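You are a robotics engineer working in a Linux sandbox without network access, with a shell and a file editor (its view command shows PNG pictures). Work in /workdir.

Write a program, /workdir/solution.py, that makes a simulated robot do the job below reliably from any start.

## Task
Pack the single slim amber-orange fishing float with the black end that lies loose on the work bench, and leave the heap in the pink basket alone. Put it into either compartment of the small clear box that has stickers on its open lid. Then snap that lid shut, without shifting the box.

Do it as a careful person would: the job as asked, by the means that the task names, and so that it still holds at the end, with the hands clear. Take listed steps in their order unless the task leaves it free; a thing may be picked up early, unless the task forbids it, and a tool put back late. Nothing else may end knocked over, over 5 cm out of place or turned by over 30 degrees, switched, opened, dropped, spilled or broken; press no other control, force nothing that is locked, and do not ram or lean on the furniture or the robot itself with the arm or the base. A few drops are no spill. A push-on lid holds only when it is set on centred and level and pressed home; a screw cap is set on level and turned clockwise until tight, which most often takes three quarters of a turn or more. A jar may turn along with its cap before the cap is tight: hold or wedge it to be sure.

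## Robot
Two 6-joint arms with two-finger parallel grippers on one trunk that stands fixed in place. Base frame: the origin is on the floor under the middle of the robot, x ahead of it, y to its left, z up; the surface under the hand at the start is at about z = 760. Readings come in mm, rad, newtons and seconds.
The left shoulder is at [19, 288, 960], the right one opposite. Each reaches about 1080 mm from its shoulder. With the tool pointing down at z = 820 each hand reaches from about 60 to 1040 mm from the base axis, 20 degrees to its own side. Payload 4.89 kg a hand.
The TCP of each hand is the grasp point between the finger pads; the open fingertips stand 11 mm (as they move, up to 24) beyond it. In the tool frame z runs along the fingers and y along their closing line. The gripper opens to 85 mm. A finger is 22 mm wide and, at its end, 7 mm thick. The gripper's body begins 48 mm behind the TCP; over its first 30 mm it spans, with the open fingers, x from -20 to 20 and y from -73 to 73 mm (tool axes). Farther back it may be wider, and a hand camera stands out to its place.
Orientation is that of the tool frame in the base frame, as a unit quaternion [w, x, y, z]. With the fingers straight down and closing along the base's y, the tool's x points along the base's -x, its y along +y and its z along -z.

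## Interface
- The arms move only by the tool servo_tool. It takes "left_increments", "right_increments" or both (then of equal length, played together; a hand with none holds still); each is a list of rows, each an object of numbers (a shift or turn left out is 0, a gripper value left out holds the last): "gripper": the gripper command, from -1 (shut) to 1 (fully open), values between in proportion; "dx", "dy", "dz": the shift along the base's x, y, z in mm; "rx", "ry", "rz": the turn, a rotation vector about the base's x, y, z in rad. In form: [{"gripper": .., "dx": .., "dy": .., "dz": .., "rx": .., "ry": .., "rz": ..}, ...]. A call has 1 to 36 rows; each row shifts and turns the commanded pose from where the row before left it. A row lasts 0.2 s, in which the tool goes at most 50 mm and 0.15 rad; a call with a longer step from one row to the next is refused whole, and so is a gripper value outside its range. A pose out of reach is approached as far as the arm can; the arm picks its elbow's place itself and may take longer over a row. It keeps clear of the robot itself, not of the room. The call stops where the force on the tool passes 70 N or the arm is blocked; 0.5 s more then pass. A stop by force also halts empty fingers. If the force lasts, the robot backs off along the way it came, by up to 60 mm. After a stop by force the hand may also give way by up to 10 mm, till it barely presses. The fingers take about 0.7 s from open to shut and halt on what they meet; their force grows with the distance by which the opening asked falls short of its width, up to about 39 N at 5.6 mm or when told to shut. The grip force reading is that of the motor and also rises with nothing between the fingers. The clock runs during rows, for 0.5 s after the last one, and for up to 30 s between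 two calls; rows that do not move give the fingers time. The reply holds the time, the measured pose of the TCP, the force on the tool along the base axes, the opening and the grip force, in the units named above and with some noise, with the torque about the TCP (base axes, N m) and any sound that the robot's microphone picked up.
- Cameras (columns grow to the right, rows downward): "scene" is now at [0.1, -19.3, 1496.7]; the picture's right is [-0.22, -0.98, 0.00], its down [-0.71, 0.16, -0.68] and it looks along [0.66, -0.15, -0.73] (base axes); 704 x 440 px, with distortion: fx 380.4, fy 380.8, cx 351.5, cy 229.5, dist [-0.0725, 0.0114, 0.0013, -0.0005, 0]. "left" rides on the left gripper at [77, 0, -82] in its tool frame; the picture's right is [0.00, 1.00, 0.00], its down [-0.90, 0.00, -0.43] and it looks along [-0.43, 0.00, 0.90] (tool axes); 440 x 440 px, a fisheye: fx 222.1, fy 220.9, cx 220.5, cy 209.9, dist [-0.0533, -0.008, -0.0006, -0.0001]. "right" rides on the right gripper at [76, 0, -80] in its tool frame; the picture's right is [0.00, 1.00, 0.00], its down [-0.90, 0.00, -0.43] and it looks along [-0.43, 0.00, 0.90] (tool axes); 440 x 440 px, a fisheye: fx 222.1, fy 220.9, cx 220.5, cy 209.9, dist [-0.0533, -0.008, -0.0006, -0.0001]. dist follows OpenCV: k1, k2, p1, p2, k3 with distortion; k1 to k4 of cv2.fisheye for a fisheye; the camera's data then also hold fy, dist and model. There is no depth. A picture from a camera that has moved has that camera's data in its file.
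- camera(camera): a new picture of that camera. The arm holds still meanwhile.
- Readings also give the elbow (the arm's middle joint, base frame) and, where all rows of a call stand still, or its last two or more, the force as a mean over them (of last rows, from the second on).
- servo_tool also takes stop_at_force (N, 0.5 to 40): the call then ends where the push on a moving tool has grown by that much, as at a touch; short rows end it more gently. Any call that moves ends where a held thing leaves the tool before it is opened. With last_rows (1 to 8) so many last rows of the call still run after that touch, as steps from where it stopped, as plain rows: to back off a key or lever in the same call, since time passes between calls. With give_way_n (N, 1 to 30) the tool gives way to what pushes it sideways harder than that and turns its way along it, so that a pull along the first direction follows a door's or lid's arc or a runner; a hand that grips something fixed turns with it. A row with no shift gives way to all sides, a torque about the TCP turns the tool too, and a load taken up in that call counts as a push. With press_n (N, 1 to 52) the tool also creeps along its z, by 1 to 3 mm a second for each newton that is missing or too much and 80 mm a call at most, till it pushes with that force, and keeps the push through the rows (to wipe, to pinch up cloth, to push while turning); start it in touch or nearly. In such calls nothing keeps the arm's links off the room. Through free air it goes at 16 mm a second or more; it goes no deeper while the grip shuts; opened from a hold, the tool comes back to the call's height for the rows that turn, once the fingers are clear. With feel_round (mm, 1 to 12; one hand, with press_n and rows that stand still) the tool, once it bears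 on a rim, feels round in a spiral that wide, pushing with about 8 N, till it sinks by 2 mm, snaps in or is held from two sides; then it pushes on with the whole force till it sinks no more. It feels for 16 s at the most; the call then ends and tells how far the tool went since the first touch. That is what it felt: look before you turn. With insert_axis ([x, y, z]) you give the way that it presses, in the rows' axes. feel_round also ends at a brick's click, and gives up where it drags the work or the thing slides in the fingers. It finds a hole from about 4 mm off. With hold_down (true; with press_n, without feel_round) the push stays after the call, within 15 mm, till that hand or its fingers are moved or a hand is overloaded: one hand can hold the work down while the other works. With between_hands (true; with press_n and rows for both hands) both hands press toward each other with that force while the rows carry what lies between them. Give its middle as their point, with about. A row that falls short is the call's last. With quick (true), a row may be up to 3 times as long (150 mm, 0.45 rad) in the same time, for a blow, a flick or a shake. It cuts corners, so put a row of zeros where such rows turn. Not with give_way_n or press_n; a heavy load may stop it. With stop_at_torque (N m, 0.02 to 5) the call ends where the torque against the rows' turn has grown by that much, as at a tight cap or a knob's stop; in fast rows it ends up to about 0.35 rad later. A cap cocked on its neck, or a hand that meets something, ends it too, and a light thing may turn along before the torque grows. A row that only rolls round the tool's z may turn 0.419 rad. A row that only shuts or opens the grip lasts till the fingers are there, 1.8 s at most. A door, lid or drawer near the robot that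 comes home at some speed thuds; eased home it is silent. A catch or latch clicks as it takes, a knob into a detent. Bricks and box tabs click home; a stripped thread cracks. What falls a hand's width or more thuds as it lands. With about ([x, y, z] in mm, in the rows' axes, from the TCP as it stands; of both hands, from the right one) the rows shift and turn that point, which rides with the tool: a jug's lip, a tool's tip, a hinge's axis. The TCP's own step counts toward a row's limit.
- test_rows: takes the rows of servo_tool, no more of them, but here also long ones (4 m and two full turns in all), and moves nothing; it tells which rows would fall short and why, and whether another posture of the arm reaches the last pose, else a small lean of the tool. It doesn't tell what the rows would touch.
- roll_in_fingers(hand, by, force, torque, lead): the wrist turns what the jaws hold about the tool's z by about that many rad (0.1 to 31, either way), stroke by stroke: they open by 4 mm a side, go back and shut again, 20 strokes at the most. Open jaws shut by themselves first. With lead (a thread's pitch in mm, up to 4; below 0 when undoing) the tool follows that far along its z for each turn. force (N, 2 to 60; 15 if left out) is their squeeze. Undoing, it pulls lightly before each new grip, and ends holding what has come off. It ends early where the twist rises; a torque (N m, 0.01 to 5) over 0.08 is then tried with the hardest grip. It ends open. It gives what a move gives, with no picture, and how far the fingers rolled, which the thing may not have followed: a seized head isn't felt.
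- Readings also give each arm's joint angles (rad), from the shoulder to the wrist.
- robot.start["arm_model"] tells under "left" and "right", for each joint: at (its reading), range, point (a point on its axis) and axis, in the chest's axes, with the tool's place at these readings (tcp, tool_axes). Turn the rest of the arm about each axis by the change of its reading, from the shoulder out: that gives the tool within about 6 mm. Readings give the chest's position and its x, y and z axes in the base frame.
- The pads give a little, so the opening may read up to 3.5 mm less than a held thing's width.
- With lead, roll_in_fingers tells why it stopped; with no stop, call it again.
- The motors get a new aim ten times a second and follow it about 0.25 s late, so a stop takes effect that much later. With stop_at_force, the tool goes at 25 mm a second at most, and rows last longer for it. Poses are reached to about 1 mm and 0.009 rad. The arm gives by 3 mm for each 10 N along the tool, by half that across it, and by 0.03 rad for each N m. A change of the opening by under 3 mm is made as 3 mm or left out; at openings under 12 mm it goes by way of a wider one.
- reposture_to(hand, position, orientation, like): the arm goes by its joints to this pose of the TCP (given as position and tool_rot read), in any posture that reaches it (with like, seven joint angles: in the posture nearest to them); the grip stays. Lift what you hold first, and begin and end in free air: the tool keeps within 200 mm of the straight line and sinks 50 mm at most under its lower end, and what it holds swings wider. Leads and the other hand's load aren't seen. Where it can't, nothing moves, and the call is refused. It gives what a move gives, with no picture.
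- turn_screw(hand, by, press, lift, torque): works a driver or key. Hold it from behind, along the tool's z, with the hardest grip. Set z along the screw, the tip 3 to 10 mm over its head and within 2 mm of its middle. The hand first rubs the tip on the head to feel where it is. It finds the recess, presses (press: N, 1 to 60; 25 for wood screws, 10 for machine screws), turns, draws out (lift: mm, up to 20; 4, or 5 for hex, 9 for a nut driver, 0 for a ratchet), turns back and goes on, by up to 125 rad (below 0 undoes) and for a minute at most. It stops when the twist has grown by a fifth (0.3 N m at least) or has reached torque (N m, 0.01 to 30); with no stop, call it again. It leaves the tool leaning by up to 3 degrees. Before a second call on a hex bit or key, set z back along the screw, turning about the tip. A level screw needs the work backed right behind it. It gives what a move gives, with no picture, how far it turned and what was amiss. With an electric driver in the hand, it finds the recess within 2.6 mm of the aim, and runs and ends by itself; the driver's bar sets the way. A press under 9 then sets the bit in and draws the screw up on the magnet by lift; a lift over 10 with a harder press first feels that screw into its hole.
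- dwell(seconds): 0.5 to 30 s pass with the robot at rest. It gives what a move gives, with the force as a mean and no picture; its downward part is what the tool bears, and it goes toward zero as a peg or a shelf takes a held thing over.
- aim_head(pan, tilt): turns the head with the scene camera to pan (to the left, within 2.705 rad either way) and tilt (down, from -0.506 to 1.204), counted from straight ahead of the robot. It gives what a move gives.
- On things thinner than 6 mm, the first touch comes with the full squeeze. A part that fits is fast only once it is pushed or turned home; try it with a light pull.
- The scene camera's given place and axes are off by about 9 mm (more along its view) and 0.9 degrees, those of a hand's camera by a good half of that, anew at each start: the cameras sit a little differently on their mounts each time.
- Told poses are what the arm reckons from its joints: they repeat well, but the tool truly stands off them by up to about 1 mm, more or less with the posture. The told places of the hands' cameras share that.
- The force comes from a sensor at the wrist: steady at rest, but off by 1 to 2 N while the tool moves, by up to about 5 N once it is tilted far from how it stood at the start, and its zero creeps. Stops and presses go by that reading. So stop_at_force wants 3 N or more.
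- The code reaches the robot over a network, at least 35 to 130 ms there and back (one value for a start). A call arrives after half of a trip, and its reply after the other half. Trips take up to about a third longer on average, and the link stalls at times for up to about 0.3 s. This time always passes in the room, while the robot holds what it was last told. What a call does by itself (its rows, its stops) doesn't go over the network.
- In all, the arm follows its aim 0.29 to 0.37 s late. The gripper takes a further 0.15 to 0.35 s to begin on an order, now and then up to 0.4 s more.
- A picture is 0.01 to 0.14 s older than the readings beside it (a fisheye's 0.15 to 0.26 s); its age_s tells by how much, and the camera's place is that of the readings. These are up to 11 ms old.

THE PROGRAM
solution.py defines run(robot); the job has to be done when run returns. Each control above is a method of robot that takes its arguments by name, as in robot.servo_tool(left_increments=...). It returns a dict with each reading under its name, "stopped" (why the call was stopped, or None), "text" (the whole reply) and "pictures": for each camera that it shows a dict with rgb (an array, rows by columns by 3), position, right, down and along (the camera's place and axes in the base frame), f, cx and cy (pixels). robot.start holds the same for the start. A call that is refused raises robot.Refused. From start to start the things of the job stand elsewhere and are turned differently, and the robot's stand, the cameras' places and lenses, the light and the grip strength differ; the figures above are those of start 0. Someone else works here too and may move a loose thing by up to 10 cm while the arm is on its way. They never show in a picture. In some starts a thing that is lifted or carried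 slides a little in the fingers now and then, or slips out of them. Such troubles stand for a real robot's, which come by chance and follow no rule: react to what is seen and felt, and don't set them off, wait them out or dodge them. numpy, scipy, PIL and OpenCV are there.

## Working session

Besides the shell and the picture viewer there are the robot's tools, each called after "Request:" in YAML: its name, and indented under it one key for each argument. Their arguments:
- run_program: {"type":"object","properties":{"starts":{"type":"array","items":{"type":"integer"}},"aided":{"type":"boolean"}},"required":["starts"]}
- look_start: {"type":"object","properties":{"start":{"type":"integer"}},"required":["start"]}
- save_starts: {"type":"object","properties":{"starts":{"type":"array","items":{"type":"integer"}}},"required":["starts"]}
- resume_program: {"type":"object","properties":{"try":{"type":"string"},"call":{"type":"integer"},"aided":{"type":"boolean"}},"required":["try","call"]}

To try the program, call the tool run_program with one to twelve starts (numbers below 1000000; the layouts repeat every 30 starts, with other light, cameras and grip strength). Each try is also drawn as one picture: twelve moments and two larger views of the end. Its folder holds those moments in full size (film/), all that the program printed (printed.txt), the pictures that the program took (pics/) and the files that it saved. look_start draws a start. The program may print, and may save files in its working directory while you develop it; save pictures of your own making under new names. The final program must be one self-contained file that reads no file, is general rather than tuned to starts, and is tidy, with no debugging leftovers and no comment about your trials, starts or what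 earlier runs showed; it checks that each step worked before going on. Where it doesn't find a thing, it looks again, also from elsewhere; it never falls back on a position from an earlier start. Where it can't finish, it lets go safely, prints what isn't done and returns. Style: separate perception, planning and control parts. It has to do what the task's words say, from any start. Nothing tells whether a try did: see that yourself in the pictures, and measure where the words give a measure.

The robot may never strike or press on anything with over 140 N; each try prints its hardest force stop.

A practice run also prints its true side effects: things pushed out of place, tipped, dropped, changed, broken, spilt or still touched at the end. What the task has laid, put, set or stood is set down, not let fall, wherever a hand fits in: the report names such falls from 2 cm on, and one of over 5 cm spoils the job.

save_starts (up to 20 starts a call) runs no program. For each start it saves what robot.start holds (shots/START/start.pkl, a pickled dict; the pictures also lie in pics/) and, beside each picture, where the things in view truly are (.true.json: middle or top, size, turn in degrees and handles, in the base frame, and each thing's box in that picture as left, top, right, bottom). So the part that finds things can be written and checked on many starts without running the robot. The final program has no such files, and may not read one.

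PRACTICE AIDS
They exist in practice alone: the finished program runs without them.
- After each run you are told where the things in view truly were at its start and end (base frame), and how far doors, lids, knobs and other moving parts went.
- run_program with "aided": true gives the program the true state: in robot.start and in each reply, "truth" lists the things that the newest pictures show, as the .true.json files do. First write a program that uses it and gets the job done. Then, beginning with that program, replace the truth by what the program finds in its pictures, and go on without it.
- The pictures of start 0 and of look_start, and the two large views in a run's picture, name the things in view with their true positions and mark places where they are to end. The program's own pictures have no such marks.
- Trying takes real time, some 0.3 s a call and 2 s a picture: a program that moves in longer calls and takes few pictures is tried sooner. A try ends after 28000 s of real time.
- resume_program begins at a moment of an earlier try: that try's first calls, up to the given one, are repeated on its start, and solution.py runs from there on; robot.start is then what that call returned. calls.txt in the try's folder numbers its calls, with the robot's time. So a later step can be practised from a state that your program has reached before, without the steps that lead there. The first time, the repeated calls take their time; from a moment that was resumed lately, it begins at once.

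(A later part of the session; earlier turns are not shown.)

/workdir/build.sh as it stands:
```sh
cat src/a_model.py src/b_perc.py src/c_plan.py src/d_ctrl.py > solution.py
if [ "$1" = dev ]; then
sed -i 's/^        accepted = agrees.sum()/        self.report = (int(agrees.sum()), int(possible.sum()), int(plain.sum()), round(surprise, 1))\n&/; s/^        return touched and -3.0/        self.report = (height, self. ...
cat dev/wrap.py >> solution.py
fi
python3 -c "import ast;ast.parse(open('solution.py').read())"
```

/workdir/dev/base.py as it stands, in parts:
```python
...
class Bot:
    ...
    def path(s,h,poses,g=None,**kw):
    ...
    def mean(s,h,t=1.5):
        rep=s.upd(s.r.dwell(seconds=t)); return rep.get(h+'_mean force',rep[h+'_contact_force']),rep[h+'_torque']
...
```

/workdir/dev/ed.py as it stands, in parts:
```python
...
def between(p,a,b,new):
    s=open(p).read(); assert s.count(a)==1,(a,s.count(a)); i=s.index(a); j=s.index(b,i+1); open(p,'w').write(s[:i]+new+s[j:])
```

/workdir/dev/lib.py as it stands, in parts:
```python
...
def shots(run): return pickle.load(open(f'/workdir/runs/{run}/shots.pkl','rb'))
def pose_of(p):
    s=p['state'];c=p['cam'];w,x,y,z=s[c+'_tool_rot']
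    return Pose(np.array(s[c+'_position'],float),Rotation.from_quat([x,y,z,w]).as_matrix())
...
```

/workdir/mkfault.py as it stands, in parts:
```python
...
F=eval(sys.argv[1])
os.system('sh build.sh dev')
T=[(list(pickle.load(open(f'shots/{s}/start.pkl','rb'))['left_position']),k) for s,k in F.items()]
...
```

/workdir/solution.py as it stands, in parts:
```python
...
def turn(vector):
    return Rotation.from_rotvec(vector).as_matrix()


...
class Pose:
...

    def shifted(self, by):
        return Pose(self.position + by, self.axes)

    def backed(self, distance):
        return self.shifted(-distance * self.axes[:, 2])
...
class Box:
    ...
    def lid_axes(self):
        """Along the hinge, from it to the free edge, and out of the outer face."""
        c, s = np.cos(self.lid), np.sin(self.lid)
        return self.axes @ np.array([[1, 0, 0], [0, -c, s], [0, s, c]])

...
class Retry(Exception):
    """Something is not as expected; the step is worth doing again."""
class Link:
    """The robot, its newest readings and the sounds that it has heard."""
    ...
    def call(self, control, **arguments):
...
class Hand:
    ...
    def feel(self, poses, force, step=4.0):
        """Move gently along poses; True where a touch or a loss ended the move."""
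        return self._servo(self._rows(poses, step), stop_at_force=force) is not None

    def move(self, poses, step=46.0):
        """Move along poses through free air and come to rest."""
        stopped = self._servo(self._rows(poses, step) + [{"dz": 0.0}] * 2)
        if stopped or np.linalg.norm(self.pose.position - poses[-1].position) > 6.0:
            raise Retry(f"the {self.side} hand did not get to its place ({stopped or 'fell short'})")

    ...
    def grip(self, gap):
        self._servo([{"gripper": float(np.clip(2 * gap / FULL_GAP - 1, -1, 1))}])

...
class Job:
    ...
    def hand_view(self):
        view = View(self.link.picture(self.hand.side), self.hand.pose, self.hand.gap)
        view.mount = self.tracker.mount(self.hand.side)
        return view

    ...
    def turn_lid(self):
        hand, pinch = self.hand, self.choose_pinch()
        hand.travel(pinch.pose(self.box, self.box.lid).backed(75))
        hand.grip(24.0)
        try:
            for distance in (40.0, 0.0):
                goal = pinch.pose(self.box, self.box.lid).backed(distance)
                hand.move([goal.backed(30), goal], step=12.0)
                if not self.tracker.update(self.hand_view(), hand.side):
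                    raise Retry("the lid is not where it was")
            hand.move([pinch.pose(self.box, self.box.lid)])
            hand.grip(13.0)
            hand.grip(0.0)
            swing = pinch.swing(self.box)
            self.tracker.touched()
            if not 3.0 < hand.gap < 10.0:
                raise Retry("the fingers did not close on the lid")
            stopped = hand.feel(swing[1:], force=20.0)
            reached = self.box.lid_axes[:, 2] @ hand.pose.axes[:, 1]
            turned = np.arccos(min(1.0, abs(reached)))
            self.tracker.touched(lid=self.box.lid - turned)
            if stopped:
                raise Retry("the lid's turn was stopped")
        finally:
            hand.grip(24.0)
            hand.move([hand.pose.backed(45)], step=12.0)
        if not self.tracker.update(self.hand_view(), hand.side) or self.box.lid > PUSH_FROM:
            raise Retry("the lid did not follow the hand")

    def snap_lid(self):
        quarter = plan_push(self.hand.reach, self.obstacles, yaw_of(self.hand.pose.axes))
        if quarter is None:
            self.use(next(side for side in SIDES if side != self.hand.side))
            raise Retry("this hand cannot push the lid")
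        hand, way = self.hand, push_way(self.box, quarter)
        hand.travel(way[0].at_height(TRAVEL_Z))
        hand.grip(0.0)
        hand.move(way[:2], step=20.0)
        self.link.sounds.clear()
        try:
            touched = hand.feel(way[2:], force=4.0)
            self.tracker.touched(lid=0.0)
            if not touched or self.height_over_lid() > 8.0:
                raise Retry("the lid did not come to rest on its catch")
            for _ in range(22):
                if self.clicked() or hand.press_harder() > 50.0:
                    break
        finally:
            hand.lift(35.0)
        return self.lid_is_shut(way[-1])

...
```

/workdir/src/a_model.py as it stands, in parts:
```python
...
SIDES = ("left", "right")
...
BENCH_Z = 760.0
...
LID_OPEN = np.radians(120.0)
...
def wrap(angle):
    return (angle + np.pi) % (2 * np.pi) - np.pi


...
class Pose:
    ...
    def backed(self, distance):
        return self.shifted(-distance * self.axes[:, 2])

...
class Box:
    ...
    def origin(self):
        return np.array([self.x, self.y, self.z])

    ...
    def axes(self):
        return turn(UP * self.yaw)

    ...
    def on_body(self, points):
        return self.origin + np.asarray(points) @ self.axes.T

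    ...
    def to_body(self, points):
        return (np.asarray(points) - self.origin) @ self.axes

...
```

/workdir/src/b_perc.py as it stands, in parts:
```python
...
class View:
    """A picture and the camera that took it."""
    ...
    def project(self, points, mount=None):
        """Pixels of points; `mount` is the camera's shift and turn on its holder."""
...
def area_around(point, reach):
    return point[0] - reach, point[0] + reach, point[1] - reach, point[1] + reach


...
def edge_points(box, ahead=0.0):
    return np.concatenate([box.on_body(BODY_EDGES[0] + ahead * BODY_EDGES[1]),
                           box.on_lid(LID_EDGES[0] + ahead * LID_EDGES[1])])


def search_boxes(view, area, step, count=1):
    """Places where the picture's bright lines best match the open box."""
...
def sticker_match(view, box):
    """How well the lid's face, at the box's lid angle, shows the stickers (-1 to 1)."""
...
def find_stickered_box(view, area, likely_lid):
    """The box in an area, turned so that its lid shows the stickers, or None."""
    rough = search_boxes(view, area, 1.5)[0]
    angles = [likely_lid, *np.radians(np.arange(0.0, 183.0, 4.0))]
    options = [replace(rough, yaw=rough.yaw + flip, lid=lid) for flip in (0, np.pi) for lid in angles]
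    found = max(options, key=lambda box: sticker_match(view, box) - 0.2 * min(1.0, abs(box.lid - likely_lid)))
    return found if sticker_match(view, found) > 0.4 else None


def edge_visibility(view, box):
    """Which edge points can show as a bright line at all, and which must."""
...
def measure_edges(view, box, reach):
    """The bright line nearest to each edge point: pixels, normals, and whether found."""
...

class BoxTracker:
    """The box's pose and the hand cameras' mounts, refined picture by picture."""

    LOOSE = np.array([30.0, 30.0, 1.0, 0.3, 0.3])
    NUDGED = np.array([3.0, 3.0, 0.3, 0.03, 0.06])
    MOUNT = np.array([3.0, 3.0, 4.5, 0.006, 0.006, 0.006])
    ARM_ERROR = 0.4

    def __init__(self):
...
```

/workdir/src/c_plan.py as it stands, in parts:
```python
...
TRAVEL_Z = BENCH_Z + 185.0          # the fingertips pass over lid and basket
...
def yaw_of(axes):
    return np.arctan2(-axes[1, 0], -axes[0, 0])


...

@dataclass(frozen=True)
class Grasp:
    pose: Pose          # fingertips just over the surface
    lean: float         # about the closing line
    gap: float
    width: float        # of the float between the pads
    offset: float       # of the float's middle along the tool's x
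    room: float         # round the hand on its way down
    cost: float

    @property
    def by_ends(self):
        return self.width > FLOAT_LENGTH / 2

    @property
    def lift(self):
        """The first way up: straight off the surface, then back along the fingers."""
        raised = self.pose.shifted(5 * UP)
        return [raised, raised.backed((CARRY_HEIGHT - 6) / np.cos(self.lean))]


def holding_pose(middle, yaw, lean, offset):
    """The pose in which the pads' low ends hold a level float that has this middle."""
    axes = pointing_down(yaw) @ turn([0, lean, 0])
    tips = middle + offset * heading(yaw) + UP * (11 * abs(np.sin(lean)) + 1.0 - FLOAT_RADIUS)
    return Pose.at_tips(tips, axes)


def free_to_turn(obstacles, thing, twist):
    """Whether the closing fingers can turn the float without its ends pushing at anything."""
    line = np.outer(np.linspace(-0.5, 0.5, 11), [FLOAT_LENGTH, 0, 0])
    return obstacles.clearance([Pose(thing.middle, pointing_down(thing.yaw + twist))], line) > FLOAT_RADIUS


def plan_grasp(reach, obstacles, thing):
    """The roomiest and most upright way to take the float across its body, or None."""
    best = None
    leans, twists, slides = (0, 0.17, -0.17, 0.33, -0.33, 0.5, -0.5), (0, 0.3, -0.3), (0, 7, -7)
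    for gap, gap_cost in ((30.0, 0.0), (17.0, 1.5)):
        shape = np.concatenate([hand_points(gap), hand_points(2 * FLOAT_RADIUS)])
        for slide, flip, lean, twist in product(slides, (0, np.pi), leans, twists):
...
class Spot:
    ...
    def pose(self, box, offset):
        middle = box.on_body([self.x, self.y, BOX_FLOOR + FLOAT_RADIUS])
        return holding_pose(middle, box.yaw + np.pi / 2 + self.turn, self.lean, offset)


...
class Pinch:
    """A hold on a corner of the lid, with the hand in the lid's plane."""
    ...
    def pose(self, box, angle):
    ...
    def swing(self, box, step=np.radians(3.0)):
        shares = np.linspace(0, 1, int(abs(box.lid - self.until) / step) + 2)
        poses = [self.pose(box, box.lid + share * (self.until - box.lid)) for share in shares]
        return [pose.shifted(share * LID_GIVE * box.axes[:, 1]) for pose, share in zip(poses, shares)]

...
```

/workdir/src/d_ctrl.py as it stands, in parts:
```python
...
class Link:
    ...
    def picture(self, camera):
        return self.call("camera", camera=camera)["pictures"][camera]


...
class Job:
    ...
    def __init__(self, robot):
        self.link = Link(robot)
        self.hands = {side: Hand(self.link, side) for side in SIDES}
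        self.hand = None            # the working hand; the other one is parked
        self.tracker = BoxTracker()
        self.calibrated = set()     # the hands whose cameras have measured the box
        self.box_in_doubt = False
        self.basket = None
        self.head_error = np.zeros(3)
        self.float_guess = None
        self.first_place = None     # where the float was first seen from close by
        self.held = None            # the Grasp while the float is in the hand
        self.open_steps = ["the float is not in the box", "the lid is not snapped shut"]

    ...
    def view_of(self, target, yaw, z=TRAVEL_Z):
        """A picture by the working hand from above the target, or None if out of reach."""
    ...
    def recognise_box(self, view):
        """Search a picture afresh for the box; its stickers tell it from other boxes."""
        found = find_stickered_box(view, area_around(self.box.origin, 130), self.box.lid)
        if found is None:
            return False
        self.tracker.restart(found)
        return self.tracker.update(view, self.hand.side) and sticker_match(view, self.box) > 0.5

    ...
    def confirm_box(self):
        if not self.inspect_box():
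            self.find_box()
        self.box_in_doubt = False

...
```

View /workdir/pics/v.png

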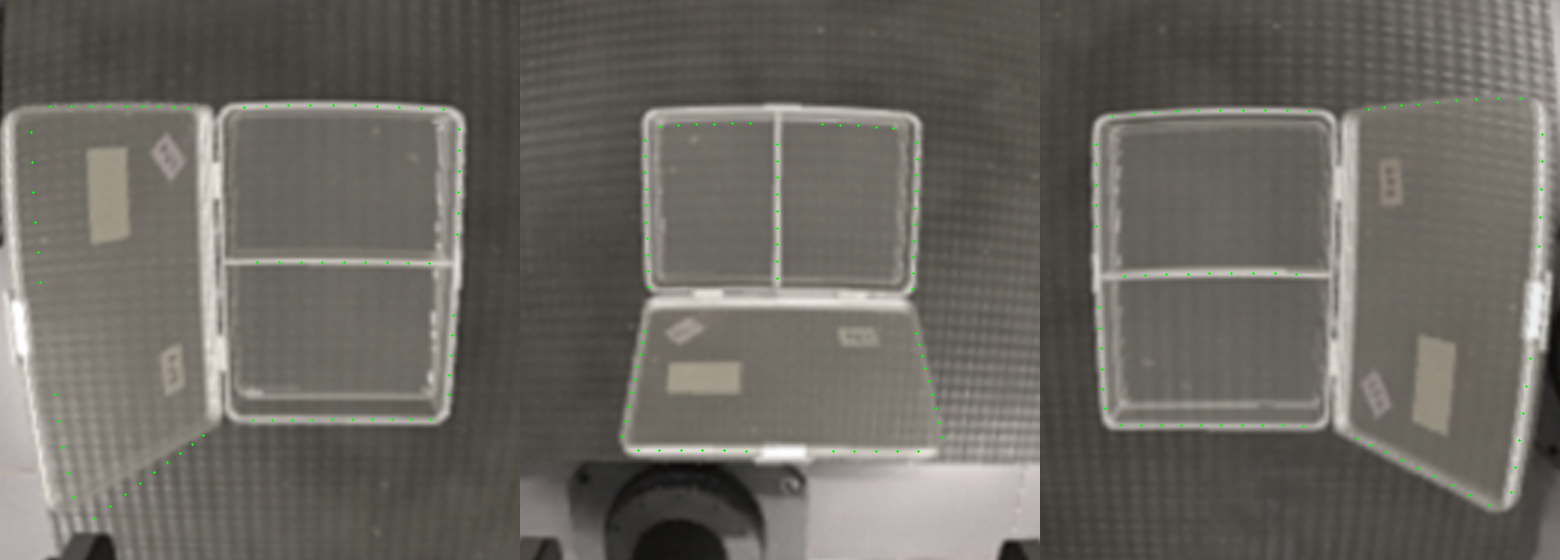

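```bash
cd /workdir && cp -r src src_bak_016 && python3 - <<'E'
from dev.ed import *
s=open(B).read();i=s.index('class BoxTracker:')
open(B,'w').write(s[:i]+'''@dataclass(frozen=True)
class Fit:
    """The tracker's state as one picture has it."""
    state: np.ndarray
    information: np.ndarray
    agreeing: int           # edge points that lie on a bright line
    possible: int
    plain: int
    surprise: float         # squared standard deviations from what was known

    @property
    def score(self):
        return self.agreeing - self.surprise

    @property
    def sound(self):
        return self.agreeing > max(22, 0.35 * self.possible, 0.55 * self.plain) and self.surprise < 40


class BoxTracker:
    """The box's pose and the hand cameras' mounts, refined picture by picture.

    The state holds the Box's five values, then shift and turn of each camera;
    while a picture is fitted, the arm's error in that picture follows.
    """

    LOOSE = np.array([30.0, 30.0, 1.0, 0.3, 0.3])
    NUDGED = np.array([3.0, 3.0, 0.3, 0.03, 0.06])
    MOUNT = np.array([3.5, 3.5, 5.0, 0.006, 0.006, 0.006])
    MOUNTS = {"left": slice(5, 11), "right": slice(11, 17)}
    ARM_ERROR = 0.4

    def __init__(self):
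        self.restart(Box(0.0, 0.0, BENCH_Z, 0.0, LID_OPEN))

    def restart(self, box):
        """Forget all that was measured and begin from a rough place of the box."""
        self.mean = np.concatenate([[box.x, box.y, box.z, box.yaw, box.lid], np.zeros(12)])
        self.covariance = np.diag(np.concatenate([self.LOOSE, self.MOUNT, self.MOUNT]) ** 2)
        self.pictures = dict.fromkeys(SIDES, 0)

    @property
    def box(self):
        return Box(*self.mean[:5])

    def mount(self, side):
        return self.mean[self.MOUNTS[side]].copy()

    def knows_camera(self, side):
        return self.pictures[side] >= 3

    def touched(self, lid=None):
        """Allow for a small shift of the box, and for a new lid angle."""
        self.covariance[:5, :5] += np.diag(self.NUDGED ** 2)
        if lid is not None:
            self.mean[4] = lid

    def update(self, view, side):
        """Take in a picture; False, and no change, where it doesn't show the box there."""
        first_steps = [np.zeros(20)]
        if not self.knows_camera(side):
            # A rough state can settle on the wrong lines, so several are tried.
            nearer = self.MOUNTS[side].start + 2
            for index, size in ((0, 6.0), (1, 6.0), (4, 0.1), (4, 0.2), (nearer, 8.0)):
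                first_steps += [sign * size * np.eye(20)[index] for sign in (1, -1)]
        fit = max((self._fit(view, side, step) for step in first_steps), key=lambda fit: fit.score)
        if fit.sound:
            self.mean, self.covariance = fit.state[:17], np.linalg.inv(fit.information)[:17, :17]
            self.pictures[side] += 1
        view.mount = self.mount(side)
        return fit.sound

    def _fit(self, view, side, first_step):
        mount = self.MOUNTS[side]
        prior_mean = np.concatenate([self.mean, np.zeros(3)])
        prior = np.eye(20) / self.ARM_ERROR ** 2
        prior[:17, :17] = np.linalg.inv(self.covariance)
        state = prior_mean + first_step
        deltas = 0.02 / np.sqrt(np.diag(prior))

        def predict(s):
            return view.project(edge_points(Box(*s[:5])) + s[17:], s[mount])

        for reach in (8.0, 5.0, 3.0, 2.5):
            view.mount = state[mount]
            possible, plain = edge_visibility(view, Box(*state[:5]))
            pixels, normals, found = measure_edges(view, Box(*state[:5]), reach)
            found &= possible
            base = predict(state)
            slope = np.stack([((predict(state + d * e) - base) * normals).sum(axis=1) / d
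                              for d, e in zip(deltas, np.eye(20))], axis=1)
            offset, change = ((pixels - base) * normals).sum(axis=1), np.zeros(20)
            for scale in np.geomspace(reach, 0.7, 6):
                weight = found / (1 + ((offset - slope @ change) / scale) ** 2)
                information = prior + slope.T @ (weight[:, None] * slope)
                pull = slope.T @ (weight * offset) + prior @ (prior_mean - state)
                change = np.linalg.solve(information, pull)
            state = state + change
        agrees = found & (abs(offset - slope @ change) < 1.2)
        surprise = (state - prior_mean) @ prior @ (state - prior_mean)
        return Fit(state, information, agrees.sum(), possible.sum(), plain.sum(), surprise)
''')
sub(B,'''    found = max(options, key=lambda box: sticker_match(view, box) - 0.2 * min(1.0, abs(box.lid - likely_lid)))
''','''    found = max(options, key=lambda box: sticker_match(view, box) - min(0.2, abs(box.lid - likely_lid)))
''')
s=open('build.sh').read()
s=s.replace("s/^        accepted = agrees.sum()/        self.report = (int(agrees.sum()), int(possible.sum()), int(plain.sum()), round(surprise, 1))","s/^        if fit.sound:/        self.report = (fit.agreeing, fit.possible, fit.plain, round(fit.surprise, 1))")
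open('build.sh','w').write(s)
E
grep -n "calibrated\|restart" src/d_ctrl.py; sed -n '/def find_box/,/def loose_floats/p' src/d_ctrl.py
```

```text
127:        self.calibrated = set()     # the hands whose cameras have measured the box
210:                self.tracker.restart(rough)
217:            self.tracker.restart(search_boxes(view, area_around(view.position, 220), 2.0)[0])
227:        self.tracker.restart(found)
232:        wanted = 1 if self.hand.side in self.calibrated else 3
246:                self.calibrated.add(self.hand.side)
345:            if self.hand.side not in self.calibrated:
    def find_box(self):
        """Find the box with the stickers, and on the way the basket and the float."""
        for view in self.head_views():
            if self.basket is None:
                self.basket = find_basket(view)
            floats = self.loose_floats(view, WORK_AREA, 2.0)
            self.float_guess = floats[0].middle if floats else self.float_guess
            for rough in search_boxes(view, WORK_AREA, 2.5, count=2):
                self.tracker.restart(rough)
                self.use(self.carrying_side(floats[0]) if floats else self.nearest_side(rough.origin))
                if self.inspect_box(known=False):
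                    error = self.box.origin - rough.origin
                    self.head_error = error * (np.linalg.norm(error) < 50)
                    return True
        for view in self.sweep_views():
            self.tracker.restart(search_boxes(view, area_around(view.position, 220), 2.0)[0])
            if self.recognise_box(view) and self.inspect_box():
                return True
        raise Failure("the box with the stickers was not found")

    def recognise_box(self, view):
        """Search a picture afresh for the box; its stickers tell it from other boxes."""
        found = find_stickered_box(view, area_around(self.box.origin, 130), self.box.lid)
        if found is None:
            return False
        self.tracker.restart(found)
        return self.tracker.update(view, self.hand.side) and sticker_match(view, self.box) > 0.5

    def inspect_box(self, known=True):
        """Measure the box from several sides, which also calibrates the hand's camera."""
        wanted = 1 if self.hand.side in self.calibrated else 3
        stations = [(0.0, 0.0), (np.pi / 2, 60.0), (np.pi, 0.0)]
        if wrap(yaw_of(self.hand.pose.axes) - self.box.yaw - np.pi / 2) >= 0:
            stations.reverse()
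        good = 0
        for angle, rise in stations + [(-np.pi / 2, 60.0)]:
            view = self.view_of(self.box.on_body([0, 15, 0]), self.box.yaw + angle, TRAVEL_Z + rise)
            if view is None:
                continue
            if known and self.tracker.update(view, self.hand.side):
                good += 1
            elif self.recognise_box(view):
                known, good = True, 1
            if good >= wanted:
                self.calibrated.add(self.hand.side)
                return True
        return good > 0

    def confirm_box(self):
        if not self.inspect_box():
            self.find_box()
        self.box_in_doubt = False

    def check_box(self, view):
        """Where a picture has the box's place in plain sight, the box has to be there."""
        in_sight = edge_visibility(view, self.box)[1].sum() >= 45
        if in_sight and not self.tracker.update(view, self.hand.side):
            self.box_in_doubt = True
            raise Retry("the box is not where it was")

    def loose_floats(self, view, area, step):
```

```bash
cd /workdir && python3 - <<'E'
from dev.ed import *
sub(B,'''    def __init__(self):
        self.restart(Box(0.0, 0.0, BENCH_Z, 0.0, LID_OPEN))

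    def restart(self, box):
        """Forget all that was measured and begin from a rough place of the box."""
        self.mean''','''    def __init__(self, box):
        self.mean''')
sub(D,'''        self.tracker = BoxTracker()
        self.calibrated = set()     # the hands whose cameras have measured the box
''','''        self.tracker = BoxTracker(Box(0.0, 0.0, BENCH_Z, 0.0, LID_OPEN))
''')
sub(D,'self.tracker.restart(rough)','self.tracker = BoxTracker(rough)')
sub(D,'self.tracker.restart(search_boxes(view, area_around(view.position, 220), 2.0)[0])','self.tracker = BoxTracker(search_boxes(view, area_around(view.position, 220), 2.0)[0])')
between(D,'        self.tracker.restart(found)','    def confirm_box(','''        tracker = BoxTracker(found)
        if not tracker.update(view, self.hand.side) or sticker_match(view, tracker.box) < 0.5:
            return False
        self.tracker = tracker
        return True

    def inspect_box(self, known=True):
        """Measure the box, from several sides where the hand's camera is not yet calibrated."""
        stations = [(0.0, 0.0), (np.pi / 2, 60.0), (np.pi, 0.0)]
        if wrap(yaw_of(self.hand.pose.axes) - self.box.yaw - np.pi / 2) >= 0:
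            stations.reverse()
        seen = False
        for _ in range(2):
            for angle, rise in stations + [(-np.pi / 2, 60.0)]:
                view = self.view_of(self.box.on_body([0, 15, 0]), self.box.yaw + angle, TRAVEL_Z + rise)
                if view and ((known and self.tracker.update(view, self.hand.side)) or self.recognise_box(view)):
                    known = seen = True
                    if self.tracker.knows_camera(self.hand.side):
                        return True
            if not seen:
                break
        return seen

''')
sub(D,'if self.hand.side not in self.calibrated:','if not self.tracker.knows_camera(self.hand.side):')
E
cat > t16.py <<'E'
# replay first three hand pictures from scratch, with extra camera errors
from dev.lib import *
import re,time,json
from multiprocessing import Pool
runs=[os.path.basename(os.path.dirname(f)) for f in sorted(glob.glob('runs/0*/shots.pkl')) if int(f[5:8]) in(9,10,11,16)]
def truebox(s):
    L=json.load(open(glob.glob(f'shots/{s%30}/pics/*scene*.true.json')[0]));L=L if isinstance(L,list) else L['things']
    return next(t for t in L if t['name']=='labelled sorting box')
def f(r):
    S=[p for p in shots(r) if 'est' in p][:3];tb=truebox(int(r.split('start')[1]));out=[]
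    rng=np.random.default_rng(int(r.split('start')[1]))
    for k in range(4):
        e=rng.normal(size=3)*(2.5,2.5,3.5)*(k>0);T=None;note=''
        for p in S:
            p=dict(p);A=np.array([p[n] for n in('right','down','along')]);p['position']=np.array(p['position'])+e@A
            v=View(p,pose_of(p),85.)
            if T is not None:
                if T.update(v,p['cam']): continue
                note+='R'
            fo=find_stickered_box(v,area_around(tb['centre'],130),LID_OPEN)
            U=fo and BoxTracker(fo)
            if U and U.update(v,p['cam']) and sticker_match(v,U.box)>=0.5: T=U
            else: note+='X'
        b=T.box;out.append(f"{note}{np.linalg.norm(b.origin[:2]-tb['centre'][:2]):.1f}/{np.degrees(b.lid)-120.1:+.1f}")
    return r[:3]+'_'+r.split('start')[1]+' '+' '.join(out)
t=time.time()
with Pool(2) as P:
    R=P.map(f,runs)
for i in range(0,len(R),2): print('   |   '.join(R[i:i+2]))
print(time.time()-t)
E
export OMP_NUM_THREADS=1 OPENBLAS_NUM_THREADS=1; python3 t16.py
```

```text
009_1 2.1/-0.5 2.1/-0.5 2.1/-0.5 2.1/-0.5   |   009_10 0.3/-0.6 0.3/-0.6 0.3/-0.6 0.3/-0.6
009_11 1.6/+0.1 1.6/+0.1 1.6/+0.1 1.6/+0.1   |   009_12 1.2/-0.8 1.2/-0.8 1.2/-0.8 1.2/-0.8
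009_13 1.0/+0.2 1.0/+0.2 1.0/+0.2 1.0/+0.2   |   009_2 1.0/-0.7 1.0/-0.6 1.0/-0.7 1.0/-0.7
009_4 0.4/-0.3 0.4/-0.3 0.4/-0.2 0.4/-0.3   |   009_5 1.3/-0.6 1.3/-0.6 1.3/-0.6 1.3/-0.6
010_14 0.9/-0.2 0.9/-0.1 0.9/-0.2 0.9/-0.1   |   010_15 0.5/-0.1 0.5/-0.1 0.5/-0.1 0.5/-0.0
010_16 0.7/-0.6 0.7/-0.6 0.7/-0.6 0.7/-0.6   |   010_18 1.3/-0.5 1.3/-0.5 1.3/-0.4 1.3/-0.5
010_19 1.2/-0.5 1.2/-0.5 1.2/-0.5 1.2/-0.5   |   010_34 1.1/-0.4 1.1/-0.4 1.1/-0.4 1.1/-0.4
010_40 0.3/-0.5 0.3/-0.5 0.3/-0.5 0.3/-0.5   |   010_47 0.6/-0.8 0.6/-0.9 0.6/-0.8 0.6/-0.9
011_31 0.5/-0.7 0.5/-0.7 0.5/-0.7 0.5/-0.7   |   011_32 1.1/-0.6 1.1/-0.6 1.1/-0.5 1.1/-0.6
011_33 1.5/-0.3 1.5/-0.3 1.5/-0.3 1.5/-0.3   |   011_35 0.4/-0.4 0.4/-0.4 0.4/-0.4 0.4/-0.4
011_36 1.1/+0.4 1.1/+0.4 1.1/+0.4 1.1/+0.4   |   011_37 1.2/-0.2 1.2/-0.2 1.2/-0.2 1.2/-0.2
011_38 1.3/-0.2 1.3/-0.2 1.3/-0.2 1.3/-0.2   |   011_39 0.9/-0.6 0.9/-0.7 0.9/-0.6 0.9/-0.7
011_70 0.3/-0.5 0.3/-0.5 0.3/-0.5 0.3/-0.5   |   011_77 0.5/-0.7 0.5/-0.7 0.5/-0.7 0.5/-0.7
016_100 0.8/-0.4 0.8/-0.5 0.8/-0.4 0.8/-0.4   |   016_107 0.8/-0.8 0.9/-0.8 0.8/-0.8 0.8/-0.8
016_41 0.9/-0.1 0.9/-0.1 0.9/-0.0 0.9/-0.1   |   016_42 1.2/-0.6 1.2/-0.6 1.2/-0.6 1.2/-0.6
016_43 0.7/-0.0 0.7/-0.1 0.7/-0.0 0.7/+0.0   |   016_44 0.8/-0.2 0.8/-0.2 0.8/-0.2 0.8/-0.1
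016_45 0.4/-0.3 0.4/-0.3 0.4/-0.3 0.4/-0.3   |   016_46 1.7/-0.7 1.7/-0.7 1.7/-0.7 1.7/-0.7
016_48 1.2/-0.5 1.2/-0.5 1.2/-0.5 1.2/-0.5   |   016_49 1.0/-0.2 1.0/-0.2 1.0/-0.2 1.0/-0.2
016_60 2.5/-0.5 2.5/-0.5 2.5/-0.5 2.5/-0.5   |   016_64 0.1/-0.4 0.1/-0.4 0.1/-0.4 0.1/-0.4
106.36553907394409
```

```bash
cd /workdir && cat > t17.py <<'E'
from dev.lib import *
import re,sys
for d in sorted(glob.glob(sys.argv[1])):
    if not os.path.exists(d+'/log.txt'): continue
    L=open(d+'/log.txt').read();m=re.findall(r'Pinch\(corner=(-?\d), facing=(-?\d), lean=(\S+),',L)
    if not m: continue
    S=shots(d[5:]);E=[p for p in S if 'est' in p]
    a,b=E[-2],E[-1];A,B=Box(*a['est'][1][:5]),Box(*b['est'][1][:5])
    e=A.to_body(B.origin);ta,tb=tru(a,'labelled sorting box'),tru(b,'labelled sorting box')
    t=(np.array(tb['centre'])-ta['centre'])@A.axes if ta and tb else None
    print(d[5:].ljust(13),a['cam'][0],' '.join(m[-1]).ljust(10),'est',e[:2].round(1),round(np.degrees(B.yaw-A.yaw),1),'lid',round(np.degrees(B.lid)),'true',None if t is None else t[:2].round(1),'j5',a['state'][a['cam']+'_joint angles'][5],b['state'][a['cam']+'_joint angles'][5])
E
python3 t17.py 'runs/01[2-6]_*'
```

```text
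012_start1    r -1 1 0     est [-0.1 -0.3] -0.9 lid 51 true [-0.9 -0.4] j5 1.246 2.234
012_start11   r -1 1 0     est [ 0.1 -0.1] -0.2 lid 50 true [0. 0.] j5 1.681 1.504
012_start13   l 1 1 0      est [0.1 0.4] 0.3 lid 50 true [-0.2  1. ] j5 1.705 1.496
012_start2    r 1 1 0      est [ 0.1 -0.3] 0.7 lid 49 true [ 0.3 -1.4] j5 1.73 1.145
012_start5    r 1 1 0      est [0.9 1.2] 0.3 lid 50 true [0.5 1.3] j5 1.262 2.211
012_start6    r -1 1 0     est [-0.2 -0.3] -0.4 lid 53 true [-0.6 -1.3] j5 1.82 1.412
013_start0    r 1 1 0.5    est [0.9 1.8] -0.0 lid 50 true [0.4 1.4] j5 0.901 1.625
013_start12   r -1 1 0     est [ 0.4 -1.4] -0.3 lid 51 true [ 0.4 -0.9] j5 1.82 1.007
013_start14   l 1 1 0      est [-0.5 -0.3] 0.5 lid 53 true [-0.2 -1. ] j5 1.861 0.941
013_start3    r 1 1 0      est [ 0.3 -1.2] 0.4 lid 49 true [ 0.3 -1.4] j5 2.096 1.016
013_start4    l 1 1 0      est [-0.6  1. ] 0.6 lid 50 true [0. 0.] j5 1.15 1.876
013_start7    r -1 1 0.5   est [-0.3 -0. ] -0.4 lid 51 true [0.6 0.8] j5 2.002 0.74
013_start8    r -1 1 0     est [-0.   3.6] 0.6 lid 48 true [0.1 3.2] j5 1.056 2.14
013_start9    l -1 1 0     est [0.5 1.3] -2.2 lid 48 true [1. 1.] j5 1.979 0.885
014_start0    r 1 1 0.5    est [0.4 0.3] 0.1 lid 50 true [ 1.4 -0.4] j5 0.908 1.62
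014_start3    r 1 1 0      est [-0.6 -0.6] 0.0 lid 50 true [-0.2 -2.2] j5 2.11 1.014
014_start7    r -1 1 0.5   est [-1.6  3.2] -1.7 lid 48 true [-1.4  3.3] j5 2.007 0.747
014_start8    r -1 1 0     est [-1.   2.1] -0.9 lid 49 true [-1.4  1.7] j5 1.061 2.164
014_start9    l -1 1 0     est [ 1.5 -0. ] -0.7 lid 50 true [2. 0.] j5 1.981 0.878
015_start0    r 1 1 0.5    est [0.3 0.6] 0.7 lid 50 true [0.9 0.5] j5 0.906 1.623
015_start12   r -1 1 0     est [-1.2 -1.1] -0.9 lid 50 true [-1.9 -0.7] j5 1.824 1.009
015_start3    r 1 1 0      est [-0.6 -3. ] 0.5 lid 50 true [-0.7 -3.1] j5 2.112 1.016
015_start8    r -1 1 0     est [-0.4  2. ] -0.7 lid 49 true [-0.7  2.9] j5 1.061 2.159
015_start9    l -1 1 0     est [1.6 0.1] -0.5 lid 51 true [ 2. -1.] j5 1.983 0.876
016_start100  r -1 1 -0.25 est [-0.4 -0.3] -0.2 lid 51 true None j5 1.004 2.21
016_start107  l 1 1 0      est [1.6 1.1] 0.8 lid 49 true None j5 1.07 2.196
016_start41   r -1 1 0     est [1.3 0.8] -0.9 lid 53 true None j5 1.681 1.503
016_start42   r -1 1 0     est [-0.9 -1.3] -0.6 lid 50 true None j5 1.827 1.004
016_start43   l 1 1 0      est [ 0.9 -0.1] 0.2 lid 50 true None j5 1.705 1.504
016_start44   l 1 1 0      est [-1.3 -0.3] -0.0 lid 50 true None j5 1.869 0.937
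016_start45   r 1 1 0      est [-0.2  1.1] 0.3 lid 50 true None j5 1.152 1.888
016_start46   l 1 1 0      est [ 0.1 -0.1] 0.2 lid 50 true None j5 1.377 2.065
016_start48   r 1 1 0      est [0.9 1.4] 1.0 lid 48 true None j5 1.347 2.161
016_start49   r -1 1 0     est [ 5.  -0.2] -1.1 lid 49 true None j5 1.065 2.211
016_start60   r 1 1 0.5    est [ 0.4 -2.3] 1.1 lid 50 true None j5 0.899 1.614
016_start64   l 1 1 0      est [-1.5  0.2] 0.5 lid 50 true None j5 1.154 1.869
```

View /workdir/runs/016_start49/film.png

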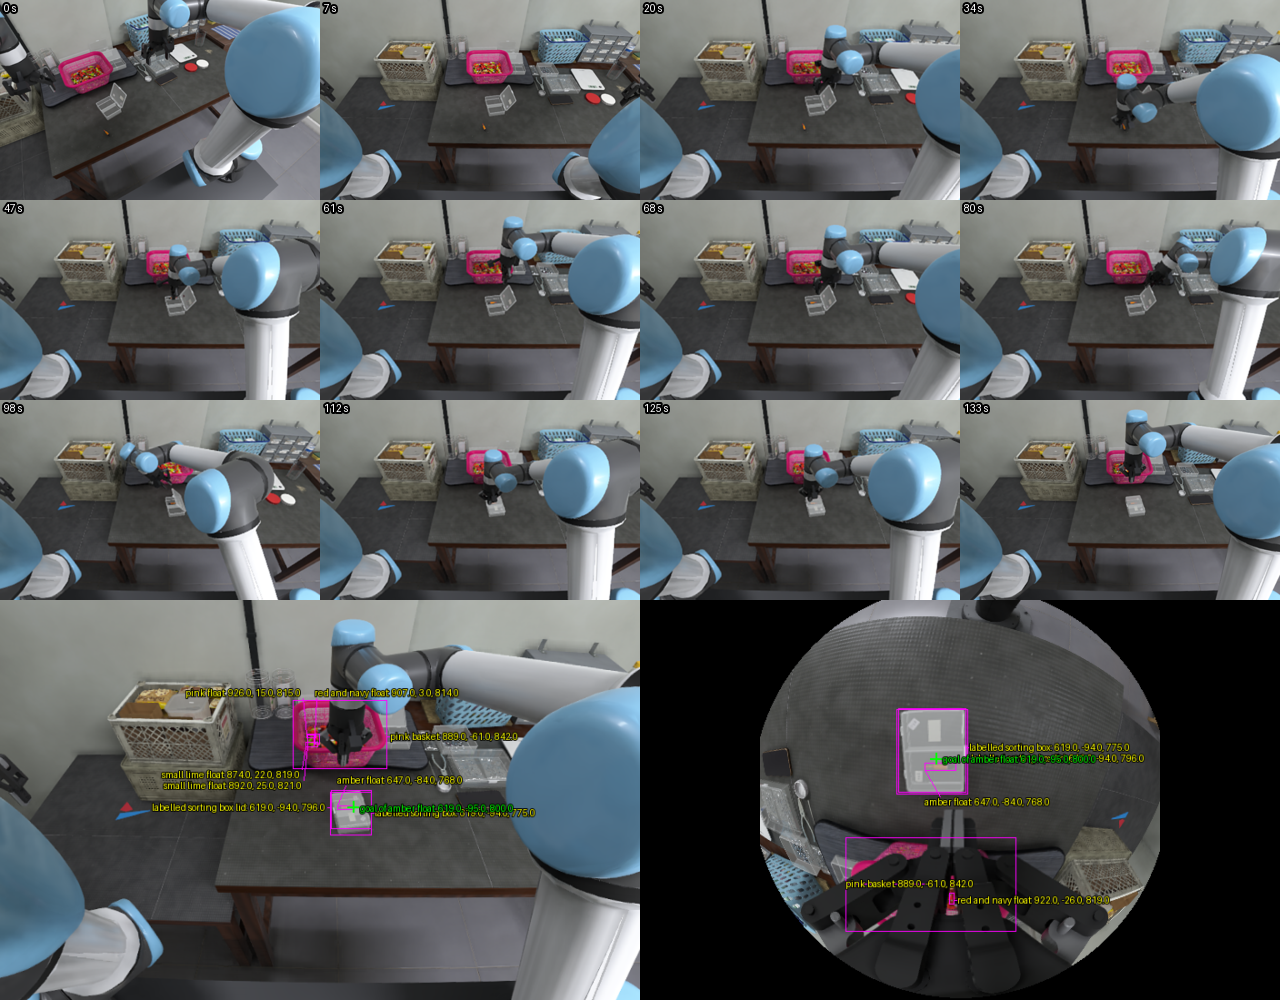

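```bash
cd /workdir && python3 - <<'E'
from dev.lib import *
import re
for r in ('016_start49','016_start42','016_start107','014_start7','015_start3','013_start8','016_start46'):
    L=open(f'runs/{r}/log.txt').read();m=re.findall(r'Pinch\(corner=(-?\d), facing=(-?\d), lean=(\S+), until=np.float64\((\S+?)\)',L)[-1]
    P=Pinch(*map(float,m));S=shots(r);E=[p for p in S if 'est' in p];a,b=E[-2],E[-1];A=Box(*a['est'][1][:5])
    want=P.swing(A)[-1].backed(45);got=pose_of(b);w0=P.pose(A,A.lid);g0=pose_of(a)
    print(r,'end',((got.tips-want.tips)@A.axes).round(1),np.degrees(Rotation.from_matrix(got.axes@want.axes.T).as_rotvec()@A.axes).round(2),'start',((g0.tips-w0.tips)@A.axes).round(1),np.degrees(Rotation.from_matrix(g0.axes@w0.axes.T).as_rotvec()@A.axes).round(2), re.findall(r'grip (\S+)',L)[-3])
E
sed -n '44,56p' runs/016_start49/calls.txt | cut -c1-250
```

```text
016_start49 end [0.2 0.1 0.2] [ 0.3   0.13 -0.09] start [ 0.6 -0.4 -0.2] [ 0.05 -0.12 -0.04] 6.5
016_start42 end [-0.1 -0.1 -0.2] [-0.04  0.22  0.17] start [ 0.5  0.1 -0. ] [ 0.29 -0.44  0.44] 6.5
016_start107 end [ 0.1  0.4 -0. ] [-0.2   0.19  0.04] start [0.3 0.3 0.3] [ 0.13  0.16 -0.27] 6.2
014_start7 end [-0.5  0.5  0.2] [-0.25  0.46  0.07] start [-0.6 -0.3 -0.2] [-0.37 -0.13 -0.27] 6.5
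015_start3 end [-0.3 -1.1  0.4] [0.15 0.01 0.02] start [-0.2 -0.3 -0.4] [-0.47 -0.01 -0.19] 6.5
013_start8 end [ 0.4 -0.1 -0.1] [-0.43 -0.23 -0.36] start [-0.2 -0.7  0.2] [-0.09  0.22 -0.27] 6.4
016_start46 end [ 0.8 -0.   0.5] [ 0.22 -0.11 -0.33] start [-0.7  0.6 -0.2] [ 0.16  0.4  -0.19] 6.4
44 80.0 s servo_tool
45 80.1 s camera
46 81.4 s servo_tool
47 82.7 s servo_tool
48 83.9 s servo_tool
49 91.8 s servo_tool
50 94.9 s servo_tool
51 96.4 s servo_tool
52 98.2 s servo_tool
53 98.3 s camera
54 101.0 s servo_tool
55 102.3 s servo_tool
56 104.2 s servo_tool
```

```bash
cd /workdir && sh build.sh && python3 - <<'E'
from dev.lib import *
S=shots('016_start49');a=[p for p in S if 'est' in p][-2]
open('solution.py','a').write(f'''
def run(robot):
    link=Link(robot);h=Hand.__new__(Hand);h.link=link;h.side='right'
    box=Box(*{a['est'][1][:5].tolist()});P=Pinch(-1,1,0,np.radians(50))
    def T(tag):
        r=link.call('camera',camera='right');t={{x['name']:x for x in r['truth']}};b=t['labelled sorting box']
        print(tag,b['centre'],b['yaw'],b['tilt'],b['foot_top_z'],t['labelled sorting box lid']['now'],(np.array(link.readings['right_contact_force'])@box.axes).round(1),h.gap)
    T('start');h.grip(13.);T('13');h.grip(0.);T('shut')
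    sw=P.swing(box)
    for i in range(1,len(sw),4):
        h.feel(sw[i:i+4],force=20.);T(i)
    h.grip(24.);T('open');h.move([h.pose.backed(45)],step=12.);T('back')
''')
E
```

```text
(no output)
```

Request:
resume_program:
  try: "016_start49"
  call: 46
  aided: true

```text
start 49: the program ran to its end; ended at 102 s after 21 calls; force stops 0; side effects: none; picture: runs/017_start49/film.png
truly, at the start (base frame, mm): amber float middle [481.0, -32.0, 765.0], turned 17.0 degrees; labelled sorting box middle [624.0, -92.0, 775.0], turned -169.0 degrees; labelled sorting box lid middle [638.0, -165.0, 827.0], turned to 120.1 degrees (shut 0.0, open 182.0); white bottle cap middle [740.0, -400.0, 766.0], turned -90.0 degrees; mobile phone middle [686.0, -506.0, 764.0], turned -84.0 degrees; orange float middle [851.0, -20.0, 822.0], turned 32.0 degrees; small lime float middle [874.0, 22.0, 819.0], turned 79.0 degrees; wooden float middle [852.0, -37.0, 822.0], turned 54.0 degrees; pliers handle middle [832.0, -407.0, 765.0], turned to 0.0 degrees (shut 0.0, open 28.0); wooden float middle [867.0, -2.0, 818.0], turned 149.0 degrees; pink float middle [869.0, -22.0, 819.0], turned -50.0 degrees; flat-nosed pliers middle [832.0, -421.0, 764.0], turned -90.0 degrees; steel rod middle [838.0, -381.0, 762.0], turned -87.0 degrees; small lime float middle [892.0, 25.0, 821.0], turned -32.0 degrees; swivel box lid middle [816.0, -548.0, 800.0], turned to -0.0 degrees (shut 0.0, open 182.0); swivel bag middle [815.0, -504.0, 774.0], turned 5.0 degrees
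truly, at the end (base frame, mm): amber float middle [645.0, -82.0, 768.0], turned -81.0 degrees; labelled sorting box middle [617.0, -92.0, 775.0], turned -171.0 degrees; labelled sorting box lid middle [621.0, -112.0, 829.0], turned to 49.7 degrees (shut 0.0, open 182.0); orange float middle [851.0, -20.0, 822.0], turned 32.0 degrees; wooden float middle [852.0, -37.0, 822.0], turned 54.0 degrees; lime barrel float middle [859.0, -108.0, 817.0], turned 79.0 degrees; wooden float middle [867.0, -2.0, 818.0], turned 149.0 degrees; wooden float middle [878.0, -52.0, 823.0], turned -85.0 degrees; small lime float middle [878.0, -82.0, 829.0], turned 64.0 degrees; small lime float middle [874.0, 22.0, 819.0], turned 79.0 degrees; pink basket middle [889.0, -61.0, 842.0], turned -86.0 degrees; small lime float middle [892.0, 25.0, 821.0], turned -32.0 degrees; wooden float middle [886.0, -133.0, 818.0], turned 53.0 degrees; large lime float middle [901.0, -88.0, 819.0], turned -109.0 degrees; red and navy float middle [907.0, 3.0, 814.0], turned -169.0 degrees; small lime float middle [906.0, -125.0, 822.0], turned 55.0 degrees
truly, parts that move: labelled sorting box lid turns from 0 (shut) to 182 (open) degrees: 120.1 at the start, 49.7 to 120.1 on the way, 49.7 at the end; pliers handle turns from 0 (shut) to 28 (open) degrees: 0 at the start, 0 to 0 on the way, 0 at the end; swivel box lid turns from 0 (shut) to 182 (open) degrees: -0 at the start, -0 to -0 on the way, -0 at the end
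start [624.0, -92.0, 775.0] -169.0 0 [760.0, 790.0] 120.1 [1.4 0.  0.5] 24.3
13 [624.0, -92.0, 775.0] -169.0 0 [760.0, 790.0] 120.1 [1.4 0.1 0.3] 12.3
shut [624.0, -91.0, 775.0] -170.0 0 [760.0, 791.0] 119.9 [1.5 0.1 0.3] 6.5
1 [623.0, -91.0, 776.0] -170.0 1 [760.0, 792.0] 108.7 [ 1.4  0.4 -0.3] 6.5
5 [624.0, -90.0, 775.0] -170.0 0 [760.0, 791.0] 96.6 [0.4 0.3 0.8] 6.5
9 [618.0, -91.0, 775.0] -171.0 0 [760.0, 790.0] 85.5 [-0.  -0.1 -0.4] 6.5
13 [618.0, -92.0, 775.0] -171.0 0 [760.0, 791.0] 73.8 [-0.7 -0.4  0.9] 6.5
17 [618.0, -92.0, 775.0] -171.0 0 [760.0, 790.0] 61.9 [-0.9  0.2  2.6] 6.5
21 [618.0, -92.0, 775.0] -171.0 0 [760.0, 790.0] 49.7 [-1.1 -0.1  3.9] 6.5
open [617.0, -92.0, 775.0] -171.0 0 [760.0, 790.0] 49.7 [-1.3 -0.7  0. ] 23.9
back [617.0, -92.0, 775.0] -171.0 0 [760.0, 790.0] 49.7 [-2.2 -1.  -0.4] 23.9
```

```bash
cd /workdir && python3 - <<'E'
from dev.ed import *
sub(B,'''        if not self.knows_camera(side):
            # A rough''','''        if not self.knows_camera(side) or self.covariance[0, 0] > 2.0 ** 2:
            # A rough''')
sub(D,'''            swing = pinch.swing(self.box)
            self.tracker.touched()
''','''            before = self.box
            self.tracker.touched()
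''')
sub(D,'''            stopped = hand.feel(swing[1:], force=20.0)
            reached = self.box.lid_axes[:, 2] @ hand.pose.axes[:, 1]
            turned = np.arccos(min(1.0, abs(reached)))
            self.tracker.touched(lid=self.box.lid - turned)
            if stopped:
                raise Retry("the lid's turn was stopped")
''','''            stopped = hand.feel(pinch.swing(before)[1:], force=20.0)
            turned = np.arccos(min(1.0, abs(before.lid_axes[:, 2] @ hand.pose.axes[:, 1])))
            self.tracker.touched(lid=before.lid - turned)
            if stopped:
                raise Retry("the lid's turn was stopped")
            self.keep_box_at(before)
''')
sub(D,'''    def snap_lid(self):''','''    def keep_box_at(self, before):
        """With the lid still in the fingers, undo any creep of the box during the turn."""
        if self.tracker.update(self.hand_view(), self.hand.side):
            shift = (before.origin - self.box.origin) * (1, 1, 0)
            if np.linalg.norm(shift) > 2.5:
                self.hand.feel([self.hand.pose.shifted(shift)], force=10.0, step=2.0)
                self.tracker.mean[:2] += shift[:2]
        self.tracker.touched()

    def snap_lid(self):''')
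sub(D,'self.tracker.mean[:2] += shift[:2]','self.tracker.shifted(shift)')
sub(B,'''    def update(self, view, side):''','''    def shifted(self, by):
        self.mean[:2] += by[:2]

    def update(self, view, side):''')
sub(D,'''                if view and ((known and self.tracker.update(view, self.hand.side)) or self.recognise_box(view)):
                    known = seen = True
''','''                if view is None:
                    continue
                if (known and self.tracker.update(view, self.hand.side)) or self.recognise_box(view):
                    known = seen = True
''')
E
sh build.sh dev; grep -n "self.report" solution.py | head -3
```

```text
565:        self.report = (fit.agreeing, fit.possible, fit.plain, round(fit.surprise, 1))
1537:        self.report = (height, self.clicked(), touched)
1591:    _p('box',ok,[float(x) for x in self.report],np.round([b.x,b.y,b.z,np.degrees(wrap(b.yaw)),np.degrees(b.lid)],1).tolist(),'st',round(sticker_match(view,b),2),'true',_tb())
```

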